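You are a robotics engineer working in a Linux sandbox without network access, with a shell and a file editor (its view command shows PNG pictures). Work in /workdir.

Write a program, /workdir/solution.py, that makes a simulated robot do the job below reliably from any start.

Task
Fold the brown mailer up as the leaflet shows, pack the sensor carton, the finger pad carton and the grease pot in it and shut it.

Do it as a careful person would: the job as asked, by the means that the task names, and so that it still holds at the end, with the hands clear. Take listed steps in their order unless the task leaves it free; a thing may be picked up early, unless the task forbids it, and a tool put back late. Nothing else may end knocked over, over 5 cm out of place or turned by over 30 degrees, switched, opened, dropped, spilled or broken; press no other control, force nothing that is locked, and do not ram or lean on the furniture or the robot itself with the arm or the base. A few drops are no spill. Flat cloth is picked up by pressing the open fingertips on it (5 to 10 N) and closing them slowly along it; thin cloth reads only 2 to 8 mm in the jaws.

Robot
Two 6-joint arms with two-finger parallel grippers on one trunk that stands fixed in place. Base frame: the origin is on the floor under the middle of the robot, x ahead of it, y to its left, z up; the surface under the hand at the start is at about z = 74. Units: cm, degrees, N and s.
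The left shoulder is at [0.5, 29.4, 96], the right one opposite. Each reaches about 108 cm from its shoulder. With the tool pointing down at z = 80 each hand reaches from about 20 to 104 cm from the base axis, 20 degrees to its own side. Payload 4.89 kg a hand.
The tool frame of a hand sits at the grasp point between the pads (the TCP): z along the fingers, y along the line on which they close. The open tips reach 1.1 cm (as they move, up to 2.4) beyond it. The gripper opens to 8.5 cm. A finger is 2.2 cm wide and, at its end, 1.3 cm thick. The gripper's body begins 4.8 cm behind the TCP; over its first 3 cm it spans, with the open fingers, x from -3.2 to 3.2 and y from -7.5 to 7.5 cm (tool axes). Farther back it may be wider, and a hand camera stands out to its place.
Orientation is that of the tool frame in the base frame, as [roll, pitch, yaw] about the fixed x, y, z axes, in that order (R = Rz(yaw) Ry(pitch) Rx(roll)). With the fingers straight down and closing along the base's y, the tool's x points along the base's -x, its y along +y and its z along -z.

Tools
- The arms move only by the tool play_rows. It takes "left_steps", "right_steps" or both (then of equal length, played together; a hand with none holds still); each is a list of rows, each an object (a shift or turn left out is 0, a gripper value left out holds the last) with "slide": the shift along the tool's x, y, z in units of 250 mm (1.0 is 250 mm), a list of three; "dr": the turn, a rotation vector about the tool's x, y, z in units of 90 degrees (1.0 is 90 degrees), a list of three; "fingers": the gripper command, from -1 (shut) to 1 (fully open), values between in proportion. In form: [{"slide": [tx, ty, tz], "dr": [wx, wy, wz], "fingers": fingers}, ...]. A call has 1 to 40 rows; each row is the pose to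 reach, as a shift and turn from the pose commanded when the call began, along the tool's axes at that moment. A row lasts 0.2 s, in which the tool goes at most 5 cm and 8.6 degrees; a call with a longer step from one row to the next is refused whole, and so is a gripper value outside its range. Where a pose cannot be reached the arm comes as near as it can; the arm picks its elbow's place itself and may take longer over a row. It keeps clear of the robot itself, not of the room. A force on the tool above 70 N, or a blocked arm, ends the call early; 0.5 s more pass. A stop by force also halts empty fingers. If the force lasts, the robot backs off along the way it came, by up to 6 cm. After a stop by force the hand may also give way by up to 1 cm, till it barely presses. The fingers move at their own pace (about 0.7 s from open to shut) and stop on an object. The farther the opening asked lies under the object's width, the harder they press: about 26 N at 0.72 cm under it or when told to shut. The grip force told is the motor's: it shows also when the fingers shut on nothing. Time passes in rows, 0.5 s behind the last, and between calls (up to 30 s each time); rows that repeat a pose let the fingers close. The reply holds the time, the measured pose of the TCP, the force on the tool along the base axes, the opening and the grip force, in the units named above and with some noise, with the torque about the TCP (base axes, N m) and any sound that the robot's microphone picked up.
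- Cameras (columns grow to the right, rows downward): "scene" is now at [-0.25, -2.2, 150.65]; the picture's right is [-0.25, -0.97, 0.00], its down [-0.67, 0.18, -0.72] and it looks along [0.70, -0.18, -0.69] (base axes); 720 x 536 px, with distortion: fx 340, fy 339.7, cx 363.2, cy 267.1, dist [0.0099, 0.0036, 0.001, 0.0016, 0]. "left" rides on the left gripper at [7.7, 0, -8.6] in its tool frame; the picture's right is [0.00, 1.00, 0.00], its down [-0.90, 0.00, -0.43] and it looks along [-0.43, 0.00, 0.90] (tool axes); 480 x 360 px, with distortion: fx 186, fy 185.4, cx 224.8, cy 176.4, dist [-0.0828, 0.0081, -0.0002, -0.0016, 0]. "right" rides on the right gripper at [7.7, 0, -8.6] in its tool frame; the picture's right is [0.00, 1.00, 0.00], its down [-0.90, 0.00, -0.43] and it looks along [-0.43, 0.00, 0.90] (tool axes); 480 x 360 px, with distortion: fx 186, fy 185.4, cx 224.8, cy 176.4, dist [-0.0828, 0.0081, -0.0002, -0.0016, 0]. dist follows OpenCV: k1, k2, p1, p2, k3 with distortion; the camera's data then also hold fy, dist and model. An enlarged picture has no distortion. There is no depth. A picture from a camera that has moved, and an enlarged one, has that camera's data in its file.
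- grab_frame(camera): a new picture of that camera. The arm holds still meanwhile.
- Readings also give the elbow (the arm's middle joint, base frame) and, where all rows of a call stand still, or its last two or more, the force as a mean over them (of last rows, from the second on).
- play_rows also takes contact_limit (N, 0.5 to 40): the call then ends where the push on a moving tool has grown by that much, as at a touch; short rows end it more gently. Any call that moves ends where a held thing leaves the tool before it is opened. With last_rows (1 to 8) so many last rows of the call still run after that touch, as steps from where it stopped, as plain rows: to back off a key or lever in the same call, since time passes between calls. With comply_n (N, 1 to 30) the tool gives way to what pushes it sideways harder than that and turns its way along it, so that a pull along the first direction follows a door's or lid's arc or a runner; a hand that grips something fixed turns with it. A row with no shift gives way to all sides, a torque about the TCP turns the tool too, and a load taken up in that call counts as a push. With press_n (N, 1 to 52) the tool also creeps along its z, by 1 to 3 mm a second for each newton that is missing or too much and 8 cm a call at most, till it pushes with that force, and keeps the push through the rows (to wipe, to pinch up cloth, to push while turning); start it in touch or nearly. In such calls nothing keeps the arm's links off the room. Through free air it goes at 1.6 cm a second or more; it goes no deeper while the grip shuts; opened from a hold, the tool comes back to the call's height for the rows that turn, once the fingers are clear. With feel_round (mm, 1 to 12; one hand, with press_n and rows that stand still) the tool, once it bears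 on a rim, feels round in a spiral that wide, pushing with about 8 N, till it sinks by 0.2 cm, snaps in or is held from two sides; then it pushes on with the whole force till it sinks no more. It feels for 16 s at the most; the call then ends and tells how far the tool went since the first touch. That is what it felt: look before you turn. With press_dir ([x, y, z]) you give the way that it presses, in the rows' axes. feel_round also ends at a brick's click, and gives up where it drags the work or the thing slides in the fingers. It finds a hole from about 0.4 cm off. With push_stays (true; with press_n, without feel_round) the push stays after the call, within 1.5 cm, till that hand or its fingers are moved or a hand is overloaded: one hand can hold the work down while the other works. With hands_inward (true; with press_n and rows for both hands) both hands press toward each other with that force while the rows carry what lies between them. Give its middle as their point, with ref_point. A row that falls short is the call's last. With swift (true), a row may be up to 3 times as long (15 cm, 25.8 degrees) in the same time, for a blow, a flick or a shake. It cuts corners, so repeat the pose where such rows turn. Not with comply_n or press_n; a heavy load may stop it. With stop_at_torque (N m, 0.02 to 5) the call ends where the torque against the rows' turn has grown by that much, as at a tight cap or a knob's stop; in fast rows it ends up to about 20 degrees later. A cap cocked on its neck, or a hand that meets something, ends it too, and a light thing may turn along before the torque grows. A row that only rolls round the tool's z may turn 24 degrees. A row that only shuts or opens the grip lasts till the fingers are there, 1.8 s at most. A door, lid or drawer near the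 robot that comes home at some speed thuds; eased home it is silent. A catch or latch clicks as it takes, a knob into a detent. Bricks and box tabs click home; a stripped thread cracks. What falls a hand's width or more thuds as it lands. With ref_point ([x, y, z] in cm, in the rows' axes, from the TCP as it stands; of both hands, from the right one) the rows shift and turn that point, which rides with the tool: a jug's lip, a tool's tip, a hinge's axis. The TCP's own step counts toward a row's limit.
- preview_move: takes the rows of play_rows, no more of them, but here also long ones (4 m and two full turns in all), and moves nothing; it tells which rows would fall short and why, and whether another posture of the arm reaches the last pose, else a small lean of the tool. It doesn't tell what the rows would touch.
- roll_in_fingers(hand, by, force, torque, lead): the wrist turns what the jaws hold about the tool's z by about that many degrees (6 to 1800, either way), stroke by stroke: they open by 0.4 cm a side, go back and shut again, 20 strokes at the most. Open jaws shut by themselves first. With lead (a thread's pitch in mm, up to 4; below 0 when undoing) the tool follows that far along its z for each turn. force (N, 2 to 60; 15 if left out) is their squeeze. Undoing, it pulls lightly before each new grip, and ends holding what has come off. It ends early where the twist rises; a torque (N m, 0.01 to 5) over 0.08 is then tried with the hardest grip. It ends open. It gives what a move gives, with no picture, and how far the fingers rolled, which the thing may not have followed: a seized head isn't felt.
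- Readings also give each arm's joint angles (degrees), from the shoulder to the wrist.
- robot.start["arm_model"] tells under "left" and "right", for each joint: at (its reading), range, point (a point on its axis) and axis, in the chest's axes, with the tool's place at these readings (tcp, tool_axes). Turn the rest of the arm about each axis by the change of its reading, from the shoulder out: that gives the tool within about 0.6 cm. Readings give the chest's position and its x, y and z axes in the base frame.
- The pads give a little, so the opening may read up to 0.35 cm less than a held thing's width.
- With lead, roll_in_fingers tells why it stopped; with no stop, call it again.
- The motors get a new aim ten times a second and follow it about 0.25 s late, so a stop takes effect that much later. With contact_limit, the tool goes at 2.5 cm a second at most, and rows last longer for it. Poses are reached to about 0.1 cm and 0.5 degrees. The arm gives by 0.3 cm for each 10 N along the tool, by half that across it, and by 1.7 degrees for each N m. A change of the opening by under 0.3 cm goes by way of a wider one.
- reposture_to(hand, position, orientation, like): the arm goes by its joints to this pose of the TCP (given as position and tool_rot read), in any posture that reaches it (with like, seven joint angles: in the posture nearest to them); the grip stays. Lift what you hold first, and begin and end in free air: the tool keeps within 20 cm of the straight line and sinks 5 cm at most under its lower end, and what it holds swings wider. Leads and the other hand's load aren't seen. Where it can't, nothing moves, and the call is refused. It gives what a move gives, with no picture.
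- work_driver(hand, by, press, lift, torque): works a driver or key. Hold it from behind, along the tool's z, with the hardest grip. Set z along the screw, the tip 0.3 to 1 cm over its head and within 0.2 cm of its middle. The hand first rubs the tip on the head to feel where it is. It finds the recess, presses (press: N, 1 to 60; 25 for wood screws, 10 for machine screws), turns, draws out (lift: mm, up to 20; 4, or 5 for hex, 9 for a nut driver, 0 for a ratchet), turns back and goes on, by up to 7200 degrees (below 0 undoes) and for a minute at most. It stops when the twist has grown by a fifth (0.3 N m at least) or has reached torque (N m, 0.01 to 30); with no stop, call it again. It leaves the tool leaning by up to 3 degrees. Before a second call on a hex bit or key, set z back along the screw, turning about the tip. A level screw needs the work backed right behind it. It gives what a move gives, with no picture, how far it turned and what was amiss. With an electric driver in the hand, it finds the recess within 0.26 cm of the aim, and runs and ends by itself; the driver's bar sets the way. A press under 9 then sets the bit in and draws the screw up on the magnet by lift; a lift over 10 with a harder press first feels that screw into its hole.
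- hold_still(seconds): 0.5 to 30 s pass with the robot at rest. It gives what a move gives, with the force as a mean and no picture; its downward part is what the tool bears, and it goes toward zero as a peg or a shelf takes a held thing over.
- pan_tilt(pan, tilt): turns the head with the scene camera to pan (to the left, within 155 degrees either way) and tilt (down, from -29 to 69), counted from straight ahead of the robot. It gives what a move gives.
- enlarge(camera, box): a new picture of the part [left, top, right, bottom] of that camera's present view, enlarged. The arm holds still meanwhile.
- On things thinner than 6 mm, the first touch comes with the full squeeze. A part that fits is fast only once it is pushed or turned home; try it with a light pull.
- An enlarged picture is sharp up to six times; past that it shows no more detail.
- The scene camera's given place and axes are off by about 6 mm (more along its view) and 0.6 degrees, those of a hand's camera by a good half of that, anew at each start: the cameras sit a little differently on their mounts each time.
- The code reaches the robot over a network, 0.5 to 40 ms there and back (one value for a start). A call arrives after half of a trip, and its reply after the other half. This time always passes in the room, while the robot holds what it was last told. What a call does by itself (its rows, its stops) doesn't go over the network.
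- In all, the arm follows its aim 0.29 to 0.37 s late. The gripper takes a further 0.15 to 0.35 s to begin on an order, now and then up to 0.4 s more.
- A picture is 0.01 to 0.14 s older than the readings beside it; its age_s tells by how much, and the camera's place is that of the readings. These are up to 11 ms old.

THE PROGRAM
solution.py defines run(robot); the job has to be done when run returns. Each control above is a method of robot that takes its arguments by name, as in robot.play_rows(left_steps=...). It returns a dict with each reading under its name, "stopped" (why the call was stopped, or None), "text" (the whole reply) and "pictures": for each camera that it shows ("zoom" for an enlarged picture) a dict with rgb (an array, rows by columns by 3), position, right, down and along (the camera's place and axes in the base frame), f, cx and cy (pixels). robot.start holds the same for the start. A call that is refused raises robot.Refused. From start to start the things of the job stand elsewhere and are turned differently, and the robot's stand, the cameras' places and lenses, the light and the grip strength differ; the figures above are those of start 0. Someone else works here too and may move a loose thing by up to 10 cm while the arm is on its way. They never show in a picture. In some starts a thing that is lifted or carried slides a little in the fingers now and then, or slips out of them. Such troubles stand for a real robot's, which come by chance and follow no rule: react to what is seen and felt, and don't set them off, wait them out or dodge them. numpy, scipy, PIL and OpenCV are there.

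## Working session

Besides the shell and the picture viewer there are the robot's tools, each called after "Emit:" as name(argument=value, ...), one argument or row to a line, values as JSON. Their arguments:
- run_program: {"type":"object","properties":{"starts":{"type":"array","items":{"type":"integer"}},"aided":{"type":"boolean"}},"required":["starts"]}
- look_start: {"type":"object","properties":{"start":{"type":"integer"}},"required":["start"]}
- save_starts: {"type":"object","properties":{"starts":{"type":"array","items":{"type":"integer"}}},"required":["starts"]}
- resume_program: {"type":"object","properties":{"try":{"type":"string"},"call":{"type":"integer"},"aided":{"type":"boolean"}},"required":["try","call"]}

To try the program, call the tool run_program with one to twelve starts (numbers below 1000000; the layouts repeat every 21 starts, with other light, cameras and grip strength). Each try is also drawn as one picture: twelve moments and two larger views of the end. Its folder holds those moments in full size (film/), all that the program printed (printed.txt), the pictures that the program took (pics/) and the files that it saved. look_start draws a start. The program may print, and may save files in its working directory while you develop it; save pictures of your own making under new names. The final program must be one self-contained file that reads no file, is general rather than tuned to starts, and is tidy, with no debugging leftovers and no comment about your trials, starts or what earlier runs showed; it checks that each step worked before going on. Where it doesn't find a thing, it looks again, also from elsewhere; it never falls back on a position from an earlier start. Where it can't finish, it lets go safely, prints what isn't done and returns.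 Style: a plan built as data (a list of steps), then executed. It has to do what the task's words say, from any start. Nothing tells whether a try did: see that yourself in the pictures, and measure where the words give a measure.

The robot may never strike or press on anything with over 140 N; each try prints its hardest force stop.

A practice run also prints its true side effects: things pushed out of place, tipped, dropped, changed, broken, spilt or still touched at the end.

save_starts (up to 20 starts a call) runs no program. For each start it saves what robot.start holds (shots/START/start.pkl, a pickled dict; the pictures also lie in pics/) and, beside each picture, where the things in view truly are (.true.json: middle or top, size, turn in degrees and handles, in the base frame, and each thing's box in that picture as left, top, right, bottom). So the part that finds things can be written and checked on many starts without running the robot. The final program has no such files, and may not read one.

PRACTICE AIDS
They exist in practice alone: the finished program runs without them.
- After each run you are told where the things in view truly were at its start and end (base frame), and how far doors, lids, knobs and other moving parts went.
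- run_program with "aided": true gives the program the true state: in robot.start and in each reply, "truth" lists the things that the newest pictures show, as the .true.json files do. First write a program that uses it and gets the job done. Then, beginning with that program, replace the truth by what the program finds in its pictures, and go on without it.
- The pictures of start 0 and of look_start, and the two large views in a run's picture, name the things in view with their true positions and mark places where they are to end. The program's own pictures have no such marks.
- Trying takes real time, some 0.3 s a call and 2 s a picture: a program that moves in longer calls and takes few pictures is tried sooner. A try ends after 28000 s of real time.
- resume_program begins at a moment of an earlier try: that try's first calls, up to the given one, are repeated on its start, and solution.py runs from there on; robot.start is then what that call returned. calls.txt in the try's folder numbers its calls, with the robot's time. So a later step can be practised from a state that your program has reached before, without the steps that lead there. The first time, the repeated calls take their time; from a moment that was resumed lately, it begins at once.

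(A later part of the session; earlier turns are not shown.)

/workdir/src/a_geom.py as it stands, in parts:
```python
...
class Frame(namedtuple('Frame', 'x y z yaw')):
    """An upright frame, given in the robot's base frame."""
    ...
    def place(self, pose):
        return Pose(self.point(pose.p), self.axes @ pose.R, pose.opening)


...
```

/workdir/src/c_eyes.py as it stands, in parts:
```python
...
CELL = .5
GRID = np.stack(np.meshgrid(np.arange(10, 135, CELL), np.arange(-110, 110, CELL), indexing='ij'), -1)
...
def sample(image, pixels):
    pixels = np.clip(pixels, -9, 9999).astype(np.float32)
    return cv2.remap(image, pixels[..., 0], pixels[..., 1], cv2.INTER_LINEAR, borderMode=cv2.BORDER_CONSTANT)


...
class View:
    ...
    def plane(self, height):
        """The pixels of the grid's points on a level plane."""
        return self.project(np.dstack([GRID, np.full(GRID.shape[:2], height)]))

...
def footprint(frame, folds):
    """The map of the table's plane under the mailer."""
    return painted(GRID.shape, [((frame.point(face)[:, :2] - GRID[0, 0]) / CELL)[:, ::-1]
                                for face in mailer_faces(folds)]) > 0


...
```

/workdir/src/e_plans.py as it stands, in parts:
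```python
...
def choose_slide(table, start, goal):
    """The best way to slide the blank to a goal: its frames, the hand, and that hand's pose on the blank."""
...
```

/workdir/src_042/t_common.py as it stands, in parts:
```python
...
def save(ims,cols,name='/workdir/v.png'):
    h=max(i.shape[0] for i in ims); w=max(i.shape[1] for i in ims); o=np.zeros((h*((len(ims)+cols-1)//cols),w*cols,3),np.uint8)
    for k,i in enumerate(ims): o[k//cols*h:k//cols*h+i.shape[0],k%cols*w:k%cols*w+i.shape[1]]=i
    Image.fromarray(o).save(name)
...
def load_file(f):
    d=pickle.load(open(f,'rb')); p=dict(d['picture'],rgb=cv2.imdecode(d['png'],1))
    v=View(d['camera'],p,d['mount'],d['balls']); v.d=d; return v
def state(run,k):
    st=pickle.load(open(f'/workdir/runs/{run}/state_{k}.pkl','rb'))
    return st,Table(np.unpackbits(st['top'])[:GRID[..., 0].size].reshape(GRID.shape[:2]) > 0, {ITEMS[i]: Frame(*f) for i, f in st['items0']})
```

Emit:
run_program(
  starts=[105,106,107,113,116,119,120,121],
  aided=true,
)

```text
start 105: the program ran to its end; ended at 955 s after 396 calls; force stops 0; side effects: none; picture: runs/044_start105/film.png
truly, at the start (base frame, cm): brown mailer middle [76.9, -23.4, 74.1], turned 18.0 degrees; sensor carton middle [96.7, 7.2, 75.1], turned 80.0 degrees; brown mailer inside top [76.8, -23.1, 74.2], turned 18.0 degrees; finger pad carton middle [100.7, -6.7, 75.0], turned -49.0 degrees; grease pot middle [56.5, -39.6, 75.2], turned 38.0 degrees; brown mailer left front ear middle [68.7, -34.0, 74.1], turned to -0.0 degrees (shut 90.0, open 0.0); brown mailer left inner wall middle [60.4, -28.8, 74.1], turned to -0.0 degrees (shut 90.0, open 0.0); brown mailer left wall top middle [63.1, -27.9, 74.1], turned to -0.0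 degrees (shut 90.0, open 0.0); brown mailer left outer wall middle [65.8, -27.0, 74.1], turned to -0.0 degrees (shut 90.0, open 0.0); brown mailer front wall middle [79.2, -30.7, 74.1], turned to 0.0 degrees (shut 90.0, open 0.0); brown mailer tuck flap middle [69.9, -2.0, 74.1], turned to -0.0 degrees (shut 90.0, open 0.0); brown mailer left lid wing middle [62.5, -11.9, 74.1], turned to 0.0 degrees (shut 90.0, open 0.0); brown mailer left back ear middle [64.1, -19.7, 74.1], turned to 0.0 degrees (shut 90.0, open 0.0); masking tape middle [81.5, -69.8, 75.2], turned -135.0 degrees; brown mailer lid middle [72.2, -8.9, 74.1], turned to -0.0 degrees (shut 90.0, open 0.0); brown mailer back wall middle [74.5, -16.1, 74.1], turned to -0.0 degrees (shut 90.0, open 0.0)
truly, at the end (base frame, cm): brown mailer middle [60.8, -25.5, 74.1], turned -105.0 degrees; brown mailer inside top [61.2, -25.6, 74.2], turned -105.0 degrees; finger pad carton middle [62.4, -20.6, 75.2], turned -105.0 degrees; grease pot middle [61.1, -25.6, 75.4], turned 42.0 degrees; brown mailer right wall top middle [58.6, -34.1, 79.3], turned to 91.5 degrees (shut 90.0, open 0.0); brown mailer right front ear middle [55.6, -33.3, 76.7], turned to 89.4 degrees (shut 90.0, open 0.0); brown mailer right outer wall middle [58.5, -34.3, 76.7], turned to 89.5 degrees (shut 90.0, open 0.0); brown mailer right lid wing middle [58.6, -33.5, 77.2], turned to 88.8 degrees (shut 90.0, open 0.0); brown mailer right inner wall middle [58.6, -33.8, 76.8], turned to 87.7 degrees (shut 90.0, open 0.0); brown mailer lid middle [60.8, -25.5, 79.1], turned to 90.5 degrees (shut 90.0, open 0.0); brown mailer front wall middle [55.7, -24.1, 76.7], turned to 85.1 degrees (shut 90.0, open 0.0); brown mailer tuck flap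 middle [56.0, -24.2, 76.7], turned to 88.9 degrees (shut 90.0, open 0.0); shallow arm cover middle [73.5, 59.4, 76.3], turned -135.0 degrees; brown mailer back wall middle [65.7, -26.8, 76.7], turned to 91.5 degrees (shut 90.0, open 0.0); brown mailer left wall top middle [63.1, -16.9, 79.3], turned to 89.9 degrees (shut 90.0, open 0.0)
truly, parts that move: brown mailer left front ear turns from 90 (shut) to 0 (open) degrees: -0 at the start, -62.1 to 150.3 on the way, 89.4 at the end; brown mailer left inner wall turns from 90 (shut) to 0 (open) degrees: -0 at the start, -46.9 to 104.1 on the way, 89.3 at the end; brown mailer left wall top turns from 90 (shut) to 0 (open) degrees: -0 at the start, -0 to 113.4 on the way, 89.9 at the end; brown mailer left outer wall turns from 90 (shut) to 0 (open) degrees: -0 at the start, -0.3 to 90.2 on the way, 89.5 at the end; brown mailer front wall turns from 90 (shut) to 0 (open) degrees: 0 at the start, 0 to 158.3 on the way, 85.1 at the end; brown mailer tuck flap turns from 90 (shut) to 0 (open) degrees: -0 at the start, -2.9 to 138.2 on the way, 88.9 at the end; brown mailer left lid wing turns from 90 (shut) to 0 (open) degrees: 0 at the start, 0 to 140.7 on the way, 88.8 at the end; brown mailer left back ear turns from 90 (shut) to 0 (open) degrees: 0 at the start, -72.4 to 149.2 on the way, 89.5 at the end
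The mailer is folded, packed and shut.

start 106: the program ran to its end; ended at 886 s after 377 calls; force stops 0; side effects: none; picture: runs/044_start106/film.png
truly, at the start (base frame, cm): brown mailer middle [79.1, -15.8, 74.1], turned -148.0 degrees; sensor carton middle [98.4, -2.8, 75.1], turned -44.0 degrees; brown mailer inside top [79.3, -16.1, 74.2], turned -148.0 degrees; finger pad carton middle [104.3, -12.3, 75.0], turned -82.0 degrees; grease pot middle [59.4, -43.9, 75.2], turned -5.0 degrees; brown mailer right lid wing middle [78.6, -34.2, 74.1], turned to 0.0 degrees (shut 90.0, open 0.0); brown mailer right back ear middle [73.7, -28.0, 74.1], turned to 0.0 degrees (shut 90.0, open 0.0); brown mailer right inner wall middle [64.4, -24.9, 74.1], turned to -0.0 degrees (shut 90.0, open 0.0); brown mailer right wall top middle [66.7, -23.4, 74.1], turned to -0.0 degrees (shut 90.0, open 0.0); brown mailer front wall middle [75.0, -9.2, 74.1], turned to 0.0 degrees (shut 90.0, open 0.0); brown mailer right front ear middle [65.7, -15.2, 74.1], turned to -0.0 degrees (shut 90.0, open 0.0); brown mailer right outer wall middle [69.1, -21.9, 74.1], turned to -0.0 degrees (shut 90.0, open 0.0); brown mailer left front ear middle [84.5, -3.5, 74.1], turned to -0.0 degrees (shut 90.0, open 0.0); brown mailer lid middle [87.2, -28.7, 74.1], turned to -0.0 degrees (shut 90.0, open 0.0); brown mailer tuck flap middle [91.0, -34.9, 74.1], turned to -0.0 degrees (shut 90.0, open 0.0); brown mailer back wall middle [83.2, -22.3, 74.1], turned to -0.0 degrees (shut 90.0, open 0.0)
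truly, at the end (base frame, cm): brown mailer middle [65.1, -24.9, 74.1], turned -111.0 degrees; brown mailer inside top [65.5, -25.1, 74.2], turned -111.0 degrees; finger pad carton middle [67.4, -20.4, 75.2], turned -112.0 degrees; grease pot middle [65.6, -25.3, 75.4], turned -15.0 degrees; brown mailer right wall top middle [61.9, -33.2, 79.3], turned to 89.0 degrees (shut 90.0, open 0.0); brown mailer right front ear middle [59.0, -32.1, 76.7], turned to 89.4 degrees (shut 90.0, open 0.0); brown mailer right outer wall middle [61.8, -33.4, 76.7], turned to 89.5 degrees (shut 90.0, open 0.0); brown mailer right lid wing middle [62.0, -32.6, 77.2], turned to 88.8 degrees (shut 90.0, open 0.0); brown mailer right inner wall middle [62.0, -32.9, 76.8], turned to 90.2 degrees (shut 90.0, open 0.0); shallow arm cover middle [73.5, 52.3, 76.3], turned -135.0 degrees; brown mailer lid middle [65.1, -24.9, 79.2], turned to 90.2 degrees (shut 90.0, open 0.0); brown mailer tuck flap middle [60.5, -23.1, 76.7], turned to 89.2 degrees (shut 90.0, open 0.0); brown mailer front wall middle [60.1, -23.0, 76.7], turned to 84.9 degrees (shut 90.0, open 0.0); brown mailer back wall middle [69.8, -26.7, 76.7], turned to 91.5 degrees (shut 90.0, open 0.0)
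truly, parts that move: brown mailer right lid wing turns from 90 (shut) to 0 (open) degrees: 0 at the start, 0 to 146.1 on the way, 88.8 at the end; brown mailer right back ear turns from 90 (shut) to 0 (open) degrees: 0 at the start, -40.5 to 146 on the way, 89.5 at the end; brown mailer right inner wall turns from 90 (shut) to 0 (open) degrees: -0 at the start, -59.8 to 100.8 on the way, 90.2 at the end; brown mailer right wall top turns from 90 (shut) to 0 (open) degrees: -0 at the start, -0 to 120.6 on the way, 89 at the end; brown mailer front wall turns from 90 (shut) to 0 (open) degrees: 0 at the start, 0 to 158 on the way, 84.9 at the end; brown mailer right front ear turns from 90 (shut) to 0 (open) degrees: -0 at the start, -61 to 157.4 on the way, 89.4 at the end; brown mailer right outer wall turns from 90 (shut) to 0 (open) degrees: -0 at the start, -0.3 to 89.6 on the way, 89.5 at the end; brown mailer left front ear turns from 90 (shut) to 0 (open) degrees: -0 at the start, -61 to 161.8 on the way, 89.7 at the end
The mailer is folded, packed and shut.

start 107: the program ran to its end; ended at 309 s after 129 calls; force stops 0; side effects: none; picture: runs/044_start107/film.png
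truly, at the start (base frame, cm): brown mailer middle [55.7, 56.0, 74.1], turned -136.0 degrees; sensor carton middle [47.3, 74.8, 75.1], turned 6.0 degrees; brown mailer inside top [55.9, 55.7, 74.2], turned -136.0 degrees; finger pad carton middle [59.7, 80.1, 75.0], turned 99.0 degrees; grease pot middle [47.0, 13.1, 75.2], turned -55.0 degrees; brown mailer right inner wall middle [43.1, 44.1, 74.1], turned to -0.0 degrees (shut 90.0, open 0.0); brown mailer right wall top middle [45.1, 46.0, 74.1], turned to -0.0 degrees (shut 90.0, open 0.0); brown mailer right outer wall middle [47.2, 48.0, 74.1], turned to -0.0 degrees (shut 90.0, open 0.0); brown mailer right front ear middle [42.5, 53.9, 74.1], turned to -0.0 degrees (shut 90.0, open 0.0); brown mailer right back ear middle [52.8, 43.0, 74.1], turned to 0.0 degrees (shut 90.0, open 0.0); brown mailer right lid wing middle [58.9, 37.8, 74.1], turned to 0.0 degrees (shut 90.0, open 0.0); brown mailer front wall middle [50.4, 61.6, 74.1], turned to 0.0 degrees (shut 90.0, open 0.0); brown mailer back wall middle [61.0, 50.4, 74.1], turned to -0.0 degrees (shut 90.0, open 0.0); brown mailer lid middle [66.2, 45.0, 74.1], turned to -0.0 degrees (shut 90.0, open 0.0); brown mailer left front ear middle [58.5, 69.1, 74.1], turned to -0.0 degrees (shut 90.0, open 0.0); brown mailer left outer wall middle [64.1, 64.1, 74.1], turned to -0.0 degrees (shut 90.0, open 0.0)
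truly, at the end (base frame, cm): brown mailer middle [52.3, 20.1, 74.1], turned -76.0 degrees; brown mailer inside top [52.7, 20.2, 74.2], turned -76.0 degrees; finger pad carton middle [59.7, 80.1, 75.0], turned 99.0 degrees; grease pot middle [73.2, 72.2, 75.2], turned -55.0 degrees; brown mailer left lid wing middle [58.2, 32.1, 83.2], turned to 0.2 degrees (shut 90.0, open 0.0); brown mailer left inner wall middle [48.0, 36.8, 74.1], turned to -0.1 degrees (shut 90.0, open 0.0); brown mailer left wall top middle [48.7, 34.1, 74.1], turned to 0.6 degrees (shut 90.0, open 0.0); brown mailer left back ear middle [56.1, 31.9, 76.4], turned to -40.5 degrees (shut 90.0, open 0.0); brown mailer left front ear middle [43.7, 28.9, 76.6], turned to -30.7 degrees (shut 90.0, open 0.0); brown mailer tuck flap middle [64.4, 23.2, 89.1], turned to 21.0 degrees (shut 90.0, open 0.0); brown mailer left outer wall middle [49.4, 31.4, 74.1], turned to 0.0 degrees (shut 90.0, open 0.0); brown mailer lid middle [60.6, 22.2, 83.1], turned to -36.5 degrees (shut 90.0, open 0.0); brown mailer back wall middle [57.4, 21.4, 76.7], turned to 86.5 degrees (shut 90.0, open 0.0); brown mailer front wall middle [47.4, 18.8, 76.7], turned to 92.4 degrees (shut 90.0, open 0.0)
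truly, parts that move: brown mailer right inner wall turns from 90 (shut) to 0 (open) degrees: -0 at the start, -0.1 to -0 on the way, -0.1 at the end; brown mailer right wall top turns from 90 (shut) to 0 (open) degrees: -0 at the start, -0 to 1.1 on the way, 0.7 at the end; brown mailer right outer wall turns from 90 (shut) to 0 (open) degrees: -0 at the start, -0.1 to 0.3 on the way, 0.3 at the end; brown mailer right front ear turns from 90 (shut) to 0 (open) degrees: -0 at the start, -57.9 to 0.4 on the way, -30.7 at the end; brown mailer right back ear turns from 90 (shut) to 0 (open) degrees: 0 at the start, -72.4 to 0.3 on the way, -40.5 at the end; brown mailer right lid wing turns from 90 (shut) to 0 (open) degrees: 0 at the start, 0 to 0.2 on the way, 0.1 at the end; brown mailer front wall turns from 90 (shut) to 0 (open) degrees: 0 at the start, 0 to 157.1 on the way, 92.4 at the end; brown mailer back wall turns from 90 (shut) to 0 (open) degrees: -0 at the start, -0 to 161.3 on the way, 86.5 at the end
Trying to raise the front wall: the front wall stands at 55 degrees.
Trying to raise the front wall: the mailer has been moved.
Trying to raise the front wall: the mailer has been moved.
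Not done: raise the front wall; fold the right ears in; fold the left ears in; raise and crease the left side wall; lock the left side wall; raise and crease the right side wall; lock the right side wall; pack the sensor carton; push the sensor carton to the right; pack the finger pad carton; push the finger pad carton to the left; pack the grease pot; see that all is packed; fold the lid's wings and tuck flap; shut the lid

start 113: the program ran to its end; ended at 914 s after 385 calls; force stops 0; side effects: none; picture: runs/044_start113/film.png
truly, at the start (base frame, cm): brown mailer middle [72.0, -1.6, 74.1], turned -114.0 degrees; sensor carton middle [91.4, -0.9, 75.3], turned 163.0 degrees; brown mailer inside top [72.4, -1.7, 74.2], turned -114.0 degrees; finger pad carton middle [97.3, 21.5, 75.0], turned -97.0 degrees; grease pot middle [44.4, -16.5, 75.2], turned -29.0 degrees; brown mailer right inner wall middle [64.9, -17.3, 74.1], turned to -0.0 degrees (shut 90.0, open 0.0); brown mailer right wall top middle [66.0, -14.8, 74.1], turned to -0.0 degrees (shut 90.0, open 0.0); brown mailer right outer wall middle [67.2, -12.2, 74.1], turned to -0.0 degrees (shut 90.0, open 0.0); brown mailer right back ear middle [74.3, -14.7, 74.1], turned to 0.0 degrees (shut 90.0, open 0.0); brown mailer right front ear middle [60.6, -8.5, 74.1], turned to -0.0 degrees (shut 90.0, open 0.0); brown mailer right lid wing middle [81.9, -17.2, 74.1], turned to 0.0 degrees (shut 90.0, open 0.0); brown mailer back wall middle [79.0, -4.8, 74.1], turned to -0.0 degrees (shut 90.0, open 0.0); brown mailer front wall middle [65.0, 1.6, 74.1], turned to -0.0 degrees (shut 90.0, open 0.0); brown mailer lid middle [85.9, -7.9, 74.1], turned to -0.0 degrees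 (shut 90.0, open 0.0); brown mailer tuck flap middle [92.6, -10.9, 74.1], turned to 0.0 degrees (shut 90.0, open 0.0); mailer leaflet middle [99.3, -31.0, 87.3], turned -139.0 degrees
truly, at the end (base frame, cm): brown mailer middle [62.6, -11.3, 74.1], turned -108.0 degrees; brown mailer inside top [62.9, -11.5, 74.2], turned -108.0 degrees; finger pad carton middle [64.6, -7.0, 75.2], turned -109.0 degrees; grease pot middle [62.9, -11.8, 75.4], turned -75.0 degrees; shallow arm cover middle [66.5, 66.5, 76.3], turned -135.0 degrees; brown mailer right wall top middle [59.9, -19.8, 79.3], turned to 89.2 degrees (shut 90.0, open 0.0); masking tape middle [74.5, -62.7, 75.2], turned -135.0 degrees; brown mailer right outer wall middle [59.8, -20.0, 76.7], turned to 89.5 degrees (shut 90.0, open 0.0); brown mailer right front ear middle [56.9, -18.8, 76.7], turned to 89.4 degrees (shut 90.0, open 0.0); brown mailer right lid wing middle [59.9, -19.2, 77.3], turned to 88.8 degrees (shut 90.0, open 0.0); brown mailer right inner wall middle [60.0, -19.5, 76.8], turned to 90.0 degrees (shut 90.0, open 0.0)
truly, parts that move: brown mailer right inner wall turns from 90 (shut) to 0 (open) degrees: -0 at the start, -44.5 to 95.3 on the way, 90 at the end; brown mailer right wall top turns from 90 (shut) to 0 (open) degrees: -0 at the start, -0 to 104.7 on the way, 89.2 at the end; brown mailer right outer wall turns from 90 (shut) to 0 (open) degrees: -0 at the start, -0.2 to 90.1 on the way, 89.5 at the end; brown mailer right back ear turns from 90 (shut) to 0 (open) degrees: 0 at the start, -41 to 153.9 on the way, 89.5 at the end; brown mailer right front ear turns from 90 (shut) to 0 (open) degrees: -0 at the start, -56.4 to 152.2 on the way, 89.4 at the end;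 brown mailer right lid wing turns from 90 (shut) to 0 (open) degrees: 0 at the start, 0 to 144.8 on the way, 88.8 at the end; brown mailer back wall turns from 90 (shut) to 0 (open) degrees: -0 at the start, -0 to 161.6 on the way, 90.4 at the end; brown mailer front wall turns from 90 (shut) to 0 (open) degrees: -0 at the start, -0 to 156.7 on the way, 84.8 at the end
The finger pad carton has slipped from the fingers.
The mailer is folded, packed and shut.

start 116: the program ran to its end; ended at 967 s after 400 calls; force stops 0; side effects: none; picture: runs/044_start116/film.png
truly, at the start (base frame, cm): brown mailer middle [60.6, 52.3, 74.1], turned 95.0 degrees; sensor carton middle [54.8, 79.3, 75.1], turned 178.0 degrees; brown mailer inside top [60.2, 52.2, 74.2], turned 95.0 degrees; finger pad carton middle [44.1, 76.5, 75.0], turned -173.0 degrees; grease pot middle [56.7, 16.7, 75.2], turned 169.0 degrees; brown mailer tuck flap middle [38.2, 50.5, 74.1], turned to -0.0 degrees (shut 90.0, open 0.0); brown mailer lid middle [45.4, 51.0, 74.1], turned to -0.0 degrees (shut 90.0, open 0.0); brown mailer right lid wing middle [44.4, 61.2, 74.1], turned to 0.0 degrees (shut 90.0, open 0.0); brown mailer left lid wing middle [46.1, 40.9, 74.1], turned to 0.0 degrees (shut 90.0, open 0.0); brown mailer back wall middle [53.0, 51.6, 74.1], turned to -0.0 degrees (shut 90.0, open 0.0); brown mailer right back ear middle [52.3, 62.7, 74.1], turned to 0.0 degrees (shut 90.0, open 0.0); brown mailer left back ear middle [54.0, 40.6, 74.1], turned to 0.0 degrees (shut 90.0, open 0.0); brown mailer right outer wall middle [59.7, 63.9, 74.1], turned to -0.0 degrees (shut 90.0, open 0.0); brown mailer right wall top middle [59.5, 66.7, 74.1], turned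 to -0.0 degrees (shut 90.0, open 0.0); brown mailer left outer wall middle [61.6, 40.6, 74.1], turned to -0.0 degrees (shut 90.0, open 0.0); brown mailer right inner wall middle [59.3, 69.5, 74.1], turned to -0.0 degrees (shut 90.0, open 0.0)
truly, at the end (base frame, cm): brown mailer middle [45.0, 27.5, 74.1], turned -75.0 degrees; sensor carton middle [46.7, 22.8, 75.3], turned 105.0 degrees; brown mailer left wall top middle [42.7, 36.1, 79.3], turned to 91.8 degrees (shut 90.0, open 0.0); brown mailer left lid wing middle [42.7, 35.5, 77.2], turned to 88.8 degrees (shut 90.0, open 0.0); brown mailer left outer wall middle [42.6, 36.3, 76.7], turned to 89.5 degrees (shut 90.0, open 0.0); brown mailer left inner wall middle [42.8, 35.8, 76.8], turned to 87.4 degrees (shut 90.0, open 0.0); brown mailer left front ear middle [35.9, 36.1, 76.4], turned to -33.6 degrees (shut 90.0, open 0.0); brown mailer lid middle [45.0, 27.5, 79.1], turned to 90.9 degrees (shut 90.0, open 0.0); brown mailer back wall middle [49.9, 28.8, 76.7], turned to 91.5 degrees (shut 90.0, open 0.0); brown mailer tuck flap middle [40.2, 26.2, 76.6], turned to 88.6 degrees (shut 90.0, open 0.0); brown mailer front wall middle [39.9, 26.1, 76.7], turned to 85.2 degrees (shut 90.0, open 0.0); brown mailer right wall top middle [47.3, 18.9, 79.3], turned to 89.0 degrees (shut 90.0, open 0.0); brown mailer right lid wing middle [47.1, 19.5, 77.2], turned to 88.8 degrees (shut 90.0, open 0.0); brown mailer right back ear middle [50.0, 19.7, 76.5], turned to 89.5 degrees (shut 90.0, open 0.0); brown mailer right inner wall middle [47.2, 19.2, 76.8], turned to 90.2 degrees (shut 90.0, open 0.0); brown mailer right outer wall middle [47.4, 18.7, 76.7], turned to 89.5 degrees (shut 90.0, open 0.0)
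truly, parts that move: brown mailer tuck flap turns from 90 (shut) to 0 (open) degrees: -0 at the start, -2.2 to 140.7 on the way, 88.6 at the end; brown mailer lid turns from 90 (shut) to 0 (open) degrees: -0 at the start, -72.9 to 90.9 on the way, 90.9 at the end; brown mailer right lid wing turns from 90 (shut) to 0 (open) degrees: 0 at the start, 0 to 142.4 on the way, 88.8 at the end; brown mailer left lid wing turns from 90 (shut) to 0 (open) degrees: 0 at the start, 0 to 149.1 on the way, 88.8 at the end; brown mailer back wall turns from 90 (shut) to 0 (open) degrees: -0 at the start, -0 to 162 on the way, 91.5 at the end; brown mailer right back ear turns from 90 (shut) to 0 (open) degrees: 0 at the start, -74.6 to 151.7 on the way, 89.5 at the end; brown mailer left back ear turns from 90 (shut) to 0 (open) degrees: 0 at the start, -41.8 to 151.1 on the way, 89.5 at the end; brown mailer right outer wall turns from 90 (shut) to 0 (open) degrees: -0 at the start, -0.3 to 90 on the way, 89.5 at the end
Trying to fold the left ears in: the left back ear stands at -40 degrees.
Trying to raise and crease the left side wall: the arms cannot take that way.
The mailer is folded, packed and shut.

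start 119: the program ran to its end; ended at 787 s after 374 calls; force stops 0; side effects: spare sensor on the floor; spare sensor was dropped, not set down; picture: runs/044_start119/film.png
truly, at the start (base frame, cm): brown mailer middle [50.6, 44.7, 74.1], turned -107.0 degrees; sensor carton middle [64.1, 62.1, 75.1], turned 71.0 degrees; brown mailer inside top [50.9, 44.6, 74.2], turned -107.0 degrees; finger pad carton middle [40.8, 73.7, 75.0], turned 44.0 degrees; grease pot middle [60.9, 19.1, 75.2], turned 0.0 degrees; brown mailer left front ear middle [46.6, 57.5, 74.1], turned to -0.0 degrees (shut 90.0, open 0.0); brown mailer front wall middle [43.2, 47.0, 74.1], turned to 0.0 degrees (shut 90.0, open 0.0); brown mailer left outer wall middle [54.0, 55.9, 74.1], turned to 0.0 degrees (shut 90.0, open 0.0); brown mailer left wall top middle [54.8, 58.6, 74.1], turned to -0.0 degrees (shut 90.0, open 0.0); brown mailer left inner wall middle [55.6, 61.3, 74.1], turned to -0.0 degrees (shut 90.0, open 0.0); brown mailer left back ear middle [61.0, 53.1, 74.1], turned to 0.0 degrees (shut 90.0, open 0.0); brown mailer back wall middle [57.9, 42.5, 74.1], turned to 0.0 degrees (shut 90.0, open 0.0); brown mailer right front ear middle [40.1, 36.4, 74.1], turned to -0.0 degrees (shut 90.0, open 0.0); brown mailer right outer wall middle [47.1, 33.5, 74.1], turned to -0.0 degrees (shut 90.0, open 0.0); brown mailer right inner wall middle [45.5, 28.2, 74.1], turned to -0.0 degrees (shut 90.0, open 0.0); brown mailer left lid wing middle [68.3, 49.9, 74.1], turned to 0.0 degrees (shut 90.0, open 0.0)
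truly, at the end (base frame, cm): brown mailer middle [46.0, 29.4, 74.1], turned -70.0 degrees; sensor carton middle [36.6, 65.9, 1.1], turned 107.0 degrees; brown mailer inside top [46.4, 29.5, 74.2], turned -70.0 degrees; finger pad carton middle [40.8, 73.7, 75.0], turned 44.0 degrees; grease pot middle [67.8, 11.2, 75.2], turned 1.0 degrees; brown mailer left lid wing middle [51.0, 42.1, 83.1], turned to 0.0 degrees (shut 90.0, open 0.0); brown mailer tuck flap middle [58.3, 33.9, 88.8], turned to 20.5 degrees (shut 90.0, open 0.0); brown mailer left wall top middle [43.0, 37.7, 79.3], turned to 88.7 degrees (shut 90.0, open 0.0); brown mailer lid middle [54.4, 32.5, 83.0], turned to -36.9 degrees (shut 90.0, open 0.0); brown mailer left back ear middle [45.9, 38.8, 76.7], turned to 89.4 degrees (shut 90.0, open 0.0); brown mailer left outer wall middle [42.9, 38.0, 76.7], turned to 89.4 degrees (shut 90.0, open 0.0); brown mailer left inner wall middle [43.1, 37.5, 76.8], turned to 90.5 degrees (shut 90.0, open 0.0); brown mailer left front ear middle [36.2, 37.1, 76.4], turned to -35.0 degrees (shut 90.0, open 0.0); brown mailer back wall middle [51.0, 31.3, 76.7], turned to 85.0 degrees (shut 90.0, open 0.0); brown mailer right lid wing middle [58.0, 23.0, 83.1], turned to 0.0 degrees (shut 90.0, open 0.0); brown mailer front wall middle [41.1, 27.6, 76.7], turned to 85.1 degrees (shut 90.0, open 0.0)
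truly, parts that move: brown mailer left front ear turns from 90 (shut) to 0 (open) degrees: -0 at the start, -64.8 to 0.1 on the way, -35 at the end; brown mailer front wall turns from 90 (shut) to 0 (open) degrees: 0 at the start, 0 to 159 on the way, 85.1 at the end; brown mailer left outer wall turns from 90 (shut) to 0 (open) degrees: 0 at the start, -0.3 to 89.6 on the way, 89.4 at the end; brown mailer left wall top turns from 90 (shut) to 0 (open) degrees: -0 at the start, -0 to 125.4 on the way, 88.7 at the end; brown mailer left inner wall turns from 90 (shut) to 0 (open) degrees: -0 at the start, -58.8 to 104.8 on the way, 90.5 at the end; brown mailer left back ear turns from 90 (shut) to 0 (open) degrees: 0 at the start, -41.8 to 154.8 on the way, 89.4 at the end; brown mailer back wall turns from 90 (shut) to 0 (open) degrees: 0 at the start, 0 to 162 on the way, 85 at the end; brown mailer right front ear turns from 90 (shut) to 0 (open) degrees: -0 at the start, -64.8 to 159.2 on the way, 89.4 at the end
Trying to raise and crease the left side wall: the arms cannot take that way.
Trying to pack the sensor carton: the sensor carton is nowhere to be seen.
Trying to push the sensor carton to the right: the sensor carton does not slide aside.
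Trying to push the sensor carton to the right: the sensor carton does not slide aside.
Trying to push the sensor carton to the right: the sensor carton does not slide aside.
Not done: push the sensor carton to the right; pack the finger pad carton; push the finger pad carton to the left; pack the grease pot; see that all is packed; fold the lid's wings and tuck flap; shut the lid

start 120: the program ran to its end; ended at 936 s after 401 calls; force stops 0; side effects: none; picture: runs/044_start120/film.png
truly, at the start (base frame, cm): brown mailer middle [82.4, -3.2, 74.1], turned 74.0 degrees; sensor carton middle [99.5, 22.4, 75.1], turned 119.0 degrees; brown mailer inside top [82.0, -3.1, 74.2], turned 74.0 degrees; finger pad carton middle [106.9, 17.7, 75.0], turned 13.0 degrees; grease pot middle [58.2, -19.6, 75.2], turned -6.0 degrees; brown mailer left lid wing middle [64.7, -8.7, 74.1], turned to 0.0 degrees (shut 90.0, open 0.0); brown mailer right lid wing middle [70.3, 10.8, 74.1], turned to 0.0 degrees (shut 90.0, open 0.0); brown mailer left back ear middle [72.1, -11.7, 74.1], turned to 0.0 degrees (shut 90.0, open 0.0); brown mailer left inner wall middle [77.6, -19.8, 74.1], turned to -0.0 degrees (shut 90.0, open 0.0); brown mailer left wall top middle [78.4, -17.2, 74.1], turned to -0.0 degrees (shut 90.0, open 0.0); brown mailer left outer wall middle [79.2, -14.4, 74.1], turned to -0.0 degrees (shut 90.0, open 0.0); brown mailer tuck flap middle [60.7, 3.0, 74.1], turned to -0.0 degrees (shut 90.0, open 0.0); brown mailer right back ear middle [78.2, 9.5, 74.1], turned to 0.0 degrees (shut 90.0, open 0.0); brown mailer lid middle [67.7, 1.0, 74.1], turned to -0.0 degrees (shut 90.0, open 0.0); brown mailer back wall middle [75.0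, -1.1, 74.1], turned to -0.0 degrees (shut 90.0, open 0.0); brown mailer right inner wall middle [87.1, 13.4, 74.1], turned to 0.0 degrees (shut 90.0, open 0.0)
truly, at the end (base frame, cm): brown mailer middle [63.7, -16.1, 74.1], turned -105.0 degrees; brown mailer inside top [64.1, -16.2, 74.2], turned -105.0 degrees; finger pad carton middle [65.6, -11.6, 75.2], turned 75.0 degrees; grease pot middle [64.2, -16.5, 75.4], turned -27.0 degrees; brown mailer right wall top middle [61.4, -24.7, 79.3], turned to 88.6 degrees (shut 90.0, open 0.0); brown mailer right front ear middle [58.4, -23.9, 76.7], turned to 89.4 degrees (shut 90.0, open 0.0); brown mailer right outer wall middle [61.4, -24.9, 76.7], turned to 89.5 degrees (shut 90.0, open 0.0); brown mailer right lid wing middle [61.5, -24.1, 77.2], turned to 88.8 degrees (shut 90.0, open 0.0); brown mailer right inner wall middle [61.5, -24.5, 76.8], turned to 90.6 degrees (shut 90.0, open 0.0)
truly, parts that move: brown mailer left lid wing turns from 90 (shut) to 0 (open) degrees: 0 at the start, 0 to 144.5 on the way, 88.8 at the end; brown mailer right lid wing turns from 90 (shut) to 0 (open) degrees: 0 at the start, 0 to 146.7 on the way, 88.8 at the end; brown mailer left back ear turns from 90 (shut) to 0 (open) degrees: 0 at the start, -72.3 to 154.3 on the way, 89.5 at the end; brown mailer left inner wall turns from 90 (shut) to 0 (open) degrees: -0 at the start, -17.3 to 106.1 on the way, 90.4 at the end; brown mailer left wall top turns from 90 (shut) to 0 (open) degrees: -0 at the start, -0 to 93.4 on the way, 88.8 at the end; brown mailer left outer wall turns from 90 (shut) to 0 (open) degrees: -0 at the start, -0.3 to 90.3 on the way, 89.5 at the end; brown mailer tuck flap turns from 90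 (shut) to 0 (open) degrees: -0 at the start, -1.7 to 137.9 on the way, 88.9 at the end; brown mailer right back ear turns from 90 (shut) to 0 (open) degrees: 0 at the start, -40.4 to 155.3 on the way, 89.5 at the end
The mailer is folded, packed and shut.

start 121: the program ran to its end; ended at 141 s after 57 calls; force stops 0; side effects: none; picture: runs/044_start121/film.png
truly, at the start (base frame, cm): brown mailer middle [78.5, -18.5, 74.1], turned 18.0 degrees; sensor carton middle [105.7, 16.0, 75.1], turned 149.0 degrees; brown mailer inside top [78.4, -18.1, 74.2], turned 18.0 degrees; finger pad carton middle [89.1, 15.7, 75.0], turned -123.0 degrees; grease pot middle [57.0, -17.7, 75.2], turned -55.0 degrees; brown mailer left inner wall middle [62.1, -23.9, 74.1], turned to -0.0 degrees (shut 90.0, open 0.0); brown mailer left wall top middle [64.7, -23.0, 74.1], turned to -0.0 degrees (shut 90.0, open 0.0); brown mailer left outer wall middle [67.4, -22.2, 74.1], turned to -0.0 degrees (shut 90.0, open 0.0); brown mailer tuck flap middle [71.4, 2.9, 74.1], turned to -0.0 degrees (shut 90.0, open 0.0); brown mailer left back ear middle [65.6, -14.8, 74.1], turned to 0.0 degrees (shut 90.0, open 0.0); brown mailer left front ear middle [70.4, -29.1, 74.1], turned to -0.0 degrees (shut 90.0, open 0.0); brown mailer left lid wing middle [64.0, -7.0, 74.1], turned to 0.0 degrees (shut 90.0, open 0.0); brown mailer lid middle [73.7, -4.0, 74.1], turned to -0.0 degrees (shut 90.0, open 0.0); brown mailer back wall middle [76.1, -11.1, 74.1], turned to -0.0 degrees (shut 90.0, open 0.0); brown mailer front wall middle [80.9, -25.7, 74.1], turned to 0.0 degrees (shut 90.0, open 0.0); brown mailer right lid wing middle [83.3, -0.6, 74.1], turned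 to 0.0 degrees (shut 90.0, open 0.0)
truly, at the end (base frame, cm): brown mailer middle [79.7, -11.0, 74.1], turned -43.0 degrees; sensor carton middle [118.8, 13.0, 75.1], turned -168.0 degrees; brown mailer inside top [79.9, -10.7, 74.2], turned -43.0 degrees; finger pad carton middle [92.4, 26.9, 75.0], turned -92.0 degrees; grease pot middle [43.5, -28.3, 75.2], turned -55.0 degrees; shallow arm cover middle [73.5, 66.5, 76.3], turned -135.0 degrees
truly, parts that move: brown mailer left inner wall turns from 90 (shut) to 0 (open) degrees: -0 at the start, -0.5 to 0.1 on the way, -0.1 at the end; brown mailer left wall top turns from 90 (shut) to 0 (open) degrees: -0 at the start, -0 to 0.8 on the way, 0.1 at the end; brown mailer left outer wall turns from 90 (shut) to 0 (open) degrees: -0 at the start, -0.1 to -0 on the way, -0 at the end; brown mailer tuck flap turns from 90 (shut) to 0 (open) degrees: -0 at the start, -0 to -0 on the way, -0 at the end; brown mailer left back ear turns from 90 (shut) to 0 (open) degrees: 0 at the start, 0 to 0.4 on the way, 0.4 at the end; brown mailer left front ear turns from 90 (shut) to 0 (open) degrees: -0 at the start, -0 to 0.7 on the way, 0.7 at the end; brown mailer left lid wing turns from 90 (shut) to 0 (open) degrees: 0 at the start, 0 to 0.2 on the way, 0.2 at the end; brown mailer lid turns from 90 (shut) to 0 (open) degrees: -0 at the start, -0 to -0 on the way, -0 at the end
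The sensor carton has slipped from the fingers.
Trying to slide the blank to where both hands reach it: the mailer does not look as it should.
Trying to slide the blank to where both hands reach it: the mailer does not look as it should.
Trying to slide the blank to where both hands reach it: the mailer does not look as it should.
Not done: slide the blank to where both hands reach it; bring the far items near; check the cameras against the blank; raise the back wall; raise the front wall; fold the right ears in; fold the left ears in; raise and crease the left side wall; lock the left side wall; raise and crease the right side wall; lock the right side wall; pack the sensor carton; push the sensor carton to the right; pack the finger pad carton; push the finger pad carton to the left; pack the grease pot; see that all is packed; fold the lid's wings and tuck flap; shut the lid
```

```bash
cd /workdir; for s in 116 119; do echo "## $s"; ./sec 044_start$s 6 9 105; done; echo; grep -h -E 'UNSAFE|TROUBLE' runs/044_start11[69]/log.txt | cut -c1-200
```

```text
## 116
118 held 1.00 0.12 lF[-0 -3 43] FW=94 LWT=3|121 ear over BW=86 RBE=152|125 ear over FW=88 RBE=89 RFE=158|#127 stop: row 6 (left hand): the held thing left the tool; the commanded p|130 found 0.64 90 87 lF[-0 0 -0] RFE=92 e[0.00 0.16 0.2]| ex right front ear 95 1.7/0.6| ex right back ear 95 1.9/1.0|135 held 1.00 0.34 rF[-1 -4 41] FW=85 RWT=3|138 ear over LBE=151| !! left hand out of reach, approached as far as the arm can: row 2 (row 2: the arm would meet the robot'|142 ear over LBE=87| !! left hand out of reach, approached as far as the arm can: row 1 (row 1: the arm would meet the robot'|#144 stop: row 7 (right hand): the held thing left the tool; the commanded |147 found 0.66 90 86 rF[-0 -1 0] BW=83 e[0.05 -0.91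 2.4]| ex left front ear -50 0.0/0.0| ex left back ear -40 0.5/1.0|TROUBLE the left back ear stands at -40 degrees ['expect:1196']|147 failed|151 found 0.66 TF=21 e[-0.00 0.13 0.2]|152 found 0.72 -36 89 e[0.00 0.13 0.2]|158 held 1.00 0.30 rF[-1 -3 41]|161 ear over rF[-1 -4 43] LBE=149| !! left hand out of reach, approached as far as the arm can: row 2 (row 2: the arm would meet the robot'|165 ear over LBE=88| !! left hand out of reach, approached as far as the arm can: row 1 (row 1: the arm would meet the robot'|#167 stop: row 7 (right hand): the held thing left the tool; the commanded |170 found 0.66 90 90 rF[-0 -0 -1] e[0.07 -1.16 0.1]| ex left front ear -50 0.0/0.0| ex left back ear -45 0.4/0.8|UNSAFE gap -4.5 [(1, 20.5, 35)]|TROUBLE the arms cannot take that way ['crease_side_wall:1533', 'hold_down:1082', 'travel:1067', 'travel:|170 failed|174 found 0.70 e[0.01 0.14 0.2]|175 found 0.70 e[0.01 0.13 0.2]|181 held 0.85 0.17 rF[-2 -1 43]| feel 0.07/-0 0.05/1 0.01/1|187 42 -0.09 rF[1 -0 42] lF[-7 -2 6] LIW=34 LWT=10|189 50 lF[-2 -2 -0] LIW=37 LWT=13|191 pinched lF[14 -0 -1] lo0.18 LIW=42 LOW=10|193 up rF[-1 1 44] lF[0 -0 -10] LIW=16 LOW=86 LWT=0|194 pinched lF[9 -1 -9] lo0.18 LIW=43 LOW=49 LWT=13|203 compressed 4.0 rF[1 0 42] lF[-12 -2 13] LIW=-42 LWT=102|205 off lF[-1 -0 -0] LIW=-14 LWT=58|
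## 119
113 held 1.00 0.11 lF[3 -2 41] FW=94 LWT=3|116 ear over BW=85 RBE=149|120 ear over FW=86 RBE=87 RFE=157|#122 stop: row 5 (left hand): the held thing left the tool; the commanded p|125 found 0.63 90 85 lF[0 0 -0] RFE=91 e[0.02 0.13 -0.2]| ex right front ear 95 1.6/0.5| ex right back ear 95 1.7/0.8|130 held 1.00 0.13 rF[-1 -4 41] RWT=3|133 ear over LBE=154| !! left hand out of reach, approached as far as the arm can: row 2 (row 2: the arm would meet the robot'|137 ear over LBE=90| !! left hand out of reach, approached as far as the arm can: row 1 (row 1: the arm would meet the robot'|#139 stop: row 7 (right hand): the held thing left the tool; the commanded |142 found 0.78 90 90 rF[-0 -0 -0] BW=83 e[0.02 -0.62 1.7]| ex left front ear -50 0.0/0.0| ex left back ear -50 0.0/0.0|UNSAFE gap -5.4 [(1, 18.9, 32)]|TROUBLE the arms cannot take that way ['crease_side_wall:1533', 'hold_down:1082', 'travel:1067', 'travel:|142 failed|146 found 0.69 TF=20 e[0.05 0.15 -0.1]|147 found 0.69 e[0.05 0.15 -0.1]|153 held 0.86 0.07 rF[-1 -2 42]| feel 0.03/2 0.05/1 0.03/-0 0.01/1|160 42 -0.25 lF[-10 -2 8] LIW=37 LWT=7|162 50 lF[-2 -0 0] LWT=13|164 pinched rF[-3 0 42] lF[16 0 0] lo0.20 LIW=46 LOW=8|166 up lF[-1 -2 -4] LIW=17 LOW=86 LWT=0|167 pinched lF[3 -2 -2] lo0.20 LIW=50 LOW=45 LWT=11|175 compressed 4.2 rF[2 1 42] lF[-12 -3 11] LIW=-59 LOW=41 LWT=125 e[0.11 0.34 -0.8]|177 off lF[-1 1 1] LIW=-24 LOW=48 LWT=71|

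TROUBLE the left back ear stands at -40 degrees ['expect:1196']
UNSAFE gap -4.5 [(1, 20.5, 35)]
TROUBLE the arms cannot take that way ['crease_side_wall:1533', 'hold_down:1082', 'travel:1067', 'travel:817', 'play:777']
UNSAFE gap -5.4 [(1, 18.9, 32)]
TROUBLE the arms cannot take that way ['crease_side_wall:1533', 'hold_down:1082', 'travel:1067', 'travel:817', 'play:777']
TROUBLE the sensor carton is nowhere to be seen ['pack:1619', 'carry:1315', 'locate:1257', 'look_for:1251']
TROUBLE the sensor carton does not slide aside ['push_aside:1645']
TROUBLE the sensor carton does not slide aside ['push_aside:1645']
TROUBLE the sensor carton does not slide aside ['push_aside:1645']
```

```bash
cd /workdir && echo "## 121"; ./sec 044_start121 0 9 125; echo "## 119"; ./sec 044_start119 12 14 130 | cut -c1-1500; echo "## 107"; ./sec 044_start107 4 9 100
```

```text
## 121
survey (65.0 -13.0 -110.0) [0.95, 0.96, 0.96]|6 survey e[0.29 0.22 -0.1]|#8 sight s left 0.98 (105.5 16.5 148.7) e[-0.19 0.48 -0]|11 gripped 5.99|#12 stop: row 9 (left hand): the held thing left the tool; the commanded p|SLIP sensor carton|#15 sight s left 0.00 None |#17 sight s scene 0.00 None |#18 sight s scene 0.97 (106.6 17.1 149.4) e[1.72 0.04 0]|#20 sight f left 0.87 (89.1 16.0 57.0) e[0.04 0.32 0]|23 gripped 3.63|25 set down 3.63 0.00|#28 sight f left 0.79 (91.4 25.3 57.8) e[0.07 0.34 1]|#31 sight g right 0.96 (56.7 -18.0 -3.9) e[-0.33 -0.30 0]|34 gripped 3.93|36 set down 3.93 0.06|#39 sight g right 0.96 (43.1 -28.6 0.4) e[-0.42 -0.31 0]|42 found 0.64 e[0.26 -0.07 0.8]|#46 JUMP sensor carton [104.9, 17.1, 75.1] [112.6, 15.1, 75.1] [82. 9. 73.] [ 47. -50. 104.]|#46 JUMP finger pad carton [91.3, 25.0, 75.0] [92.4, 26.9, 75.0] [82. 9. 73.] [ 47. -50. 104.]|#47 JUMP sensor carton [112.6, 15.1, 75.1] [118.8, 13.0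, 75.1] [69. -2. 73.] [ 47. -50. 104.]|#48 stop: row 7 (left hand): the held thing left the tool; the commanded p|49 slid e[-6.89 13.14 66.7]|TROUBLE the mailer does not look as it should ['arrange:1361', 'slide:1389', 'find_mailer:1177']|52 failed|TROUBLE the mailer does not look as it should ['recover:1125', 'find_mailer:1177']|55 failed|TROUBLE the mailer does not look as it should ['recover:1125', 'find_mailer:1177']|57 failed|57 end|
## 119
245 at [-26.1 29.5]|#248 sight s left 0.97 (64.7 63.8 70.6) e[-0.10 0.05 -0]|251 gripped 3.99| !! left hand out of reach, approached as far as the arm can: row 14 (row 14: the arm would meet the robot's body; short by 0.9 cm| !! left hand out of reach, approached as far as the arm can: row 1 (row 1: the arm would meet the robot's body; short by 0.3 cm a|253 set down 3.99 0.00|#254 JUMP sensor carton [30.8, 47.6, 81.8] [36.6, 65.9, 1.1] [31. 48. 83.] [ 48. -50. 104.]| !! heard: thud|#256 sight s left 0.00 None |#258 sight s scene 0.00 None |#259 sight s scene 0.32 (88.7 1.1 33.3) e[52.10 -64.78 -74]|#261 sight s left 0.00 None |#263 sight s left 0.00 None |#265 sight s left 0.00 None | !! left hand out of reach, approached as far as the arm can: row 7 (row 7: the arm would meet the robot's body; short by 1.6 cm a|#267 sight s left 0.00 None |#269 sight s left 0.00 None |#271 sight s left 0.00 None |#273 sight s left 0.49 (88.0 3.8 1.7) e[51.35 -62.12 75]| !! left hand out of reach, approached as far as the arm can: row 13 (row 13: the arm would meet the robot's body; short by 3.0 cm|#275 sight s left 0.00 None |#277 sight s left 0.00 None |#280 sight s right 0.36 (88.0 2.1 5.3) e[51.42 -63.76 78]|TROUBLE the sensor carton is nowhere to be seen ['pack:1619', 'carry:1315', 'locate:1257', 'look_for:1251']|280 failed|282 found 0.73 e[0.04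 0.11 0.1]|283 found 0.72 e[0.04 0.11 0.1]|284 at [2.5 0.4]|#286 sight s right 0.00 None |286 aside 2.5 0.4 3.5|#294 sight s right 0.00 None |294
## 107
56 held 1.00 0.28 rF[0 -2 40]| feel 0.02/1 -0.02/1 -0.01/1 0.01/-0|62 42 -0.20 lF[-2 6 3] TF=41|64 50 lF[-0 3 1] TF=48|69 pinched lF[2 -3 2] lo0.21 TF=90|#72 stop: row 3 (left hand): the held thing left the tool; the commanded p|74 pinched lF[-1 1 2] lo0.24 BW=87 L=4 TF=-0 e[-0.07 -0.15 1.0]|76 over lF[-1 -0 7] BW=161 L=-72 RBE=-72|83 found 0.91 95 -38 rF[-0 1 -0] lF[-0 0 0] LBE=-41 e[-0.02 -0.02 -0.1]| ex back wall 95 5.3/4.5| ex lid -45 4.0/3.2|89 held 0.83 0.17 rF[-2 3 40] BW=91 L=-34 RBE=-40| feel 0.04/-1 0.01/0 0.02/3|94 42 0.15 lF[-1 -8 3] FW=40|96 50 FW=43|98 over lF[-0 -3 4] FW=157 LFE=-58 RFE=-58 e[-0.03 0.12 -1.1]|102 found 0.85 90 rF[-0 1 -0] lF[-0 -0 -1] LFE=-31 RFE=-31 e[-0.03 -0.03 0.1]| ex front wall 55 3.1/3.5|TROUBLE the front wall stands at 55 degrees ['expect:1196']|102 failed|106 found 0.81 FW=93 TF=21 e[-0.02 -0.06 -0.0]|107 found 0.81 54 e[-0.02 -0.13 -0.0]|114 held 0.44 1.61 rF[-1 1 43]|TROUBLE the mailer has been moved ['raise_front_wall:1502', 'hold_down:1088']|114 failed|118 found 0.70 rF[-1 0 1] BW=88 e[-0.01 -0.11 -0.2]|119 found 0.68 51 e[-0.02 -0.48 -0.1]|126 held 0.46 1.92 rF[-1 1 41]|TROUBLE the mailer has been moved ['raise_front_wall:1502', 'hold_down:1088']|126 failed|129 end rF[-1 0 0] e[1.00 -0.92 -0.1]|
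```

```bash
cd /workdir && cat > src/t10.py <<'EOF'
ims=[]
for r in sys.argv[1:]:
    st,tb=state(r,1); F=Frame(*st['frame']); G=Frame(*st['goal']); v=load_file(sorted(glob.glob(f'/workdir/runs/{r}/view_*_scene.pkl'))[2])
    im=sample(v.lens['rgb'],v.plane(74.)).copy(); edge=lambda m:m&~ndimage.binary_erosion(m)
    path,side,pose=choose_slide(tb,F,G)
    im[edge(tb.clearance>0)]=(255,0,0); im[edge(tb.room>0)]=(255,0,255); im[edge(footprint(G,{}))]=(0,255,0); im[edge(np.any([footprint(f,{}) for f in path],0))]=(0,255,255)
    for f in path:
        P=f.place(pose)
        for k in (1,-1): q=((P.tip+P.R[:,1]*k*4.7)[:2]-GRID[0,0])/CELL; im[int(q[0]),int(q[1])]=(0,0,255)
    y0=190 if F.y>20 else 60; ims.append(cv2.resize(im[::-1,y0:y0+240][:,::-1],None,fx=2,fy=2,interpolation=cv2.INTER_NEAREST))
save(ims,3)
EOF
./ot t10.py 044_start116 044_start119 044_start121; grep -h "out of reach" runs/044_start119/calls.txt | head -3 | cut -c1-300; head -c 600 runs/044_start119/calls.txt
```

```text
1 5.4 s play_rows
2 5.4 s grab_frame
3 5.5 s grab_frame
4 11.6 s pan_tilt
5 11.6 s grab_frame
6 12.0 s enlarge
7 21.5 s play_rows
8 21.5 s enlarge
9 23.5 s play_rows
10 25.6 s play_rows
11 28.3 s play_rows
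12 30.0 s play_rows
13 32.4 s play_rows
14 34.6 s play_rows
15 36.9 s play_rows
16 37.0 s enlarge
17 42.0 s play_rows
18 42.0 s enlarge
19 43.9 s play_rows
20 46.0 s play_rows
21 48.6 s play_rows
22 51.0 s play_rows
23 53.3 s play_rows
24 55.4 s play_rows
25 57.6 s play_rows
26 57.7 s enlarge
27 62.9 s play_rows
28 62.9 s enlarge
29 65.0 s play_rows
30 68.1 s play_rows
31 70.3 s play_rows
32
```

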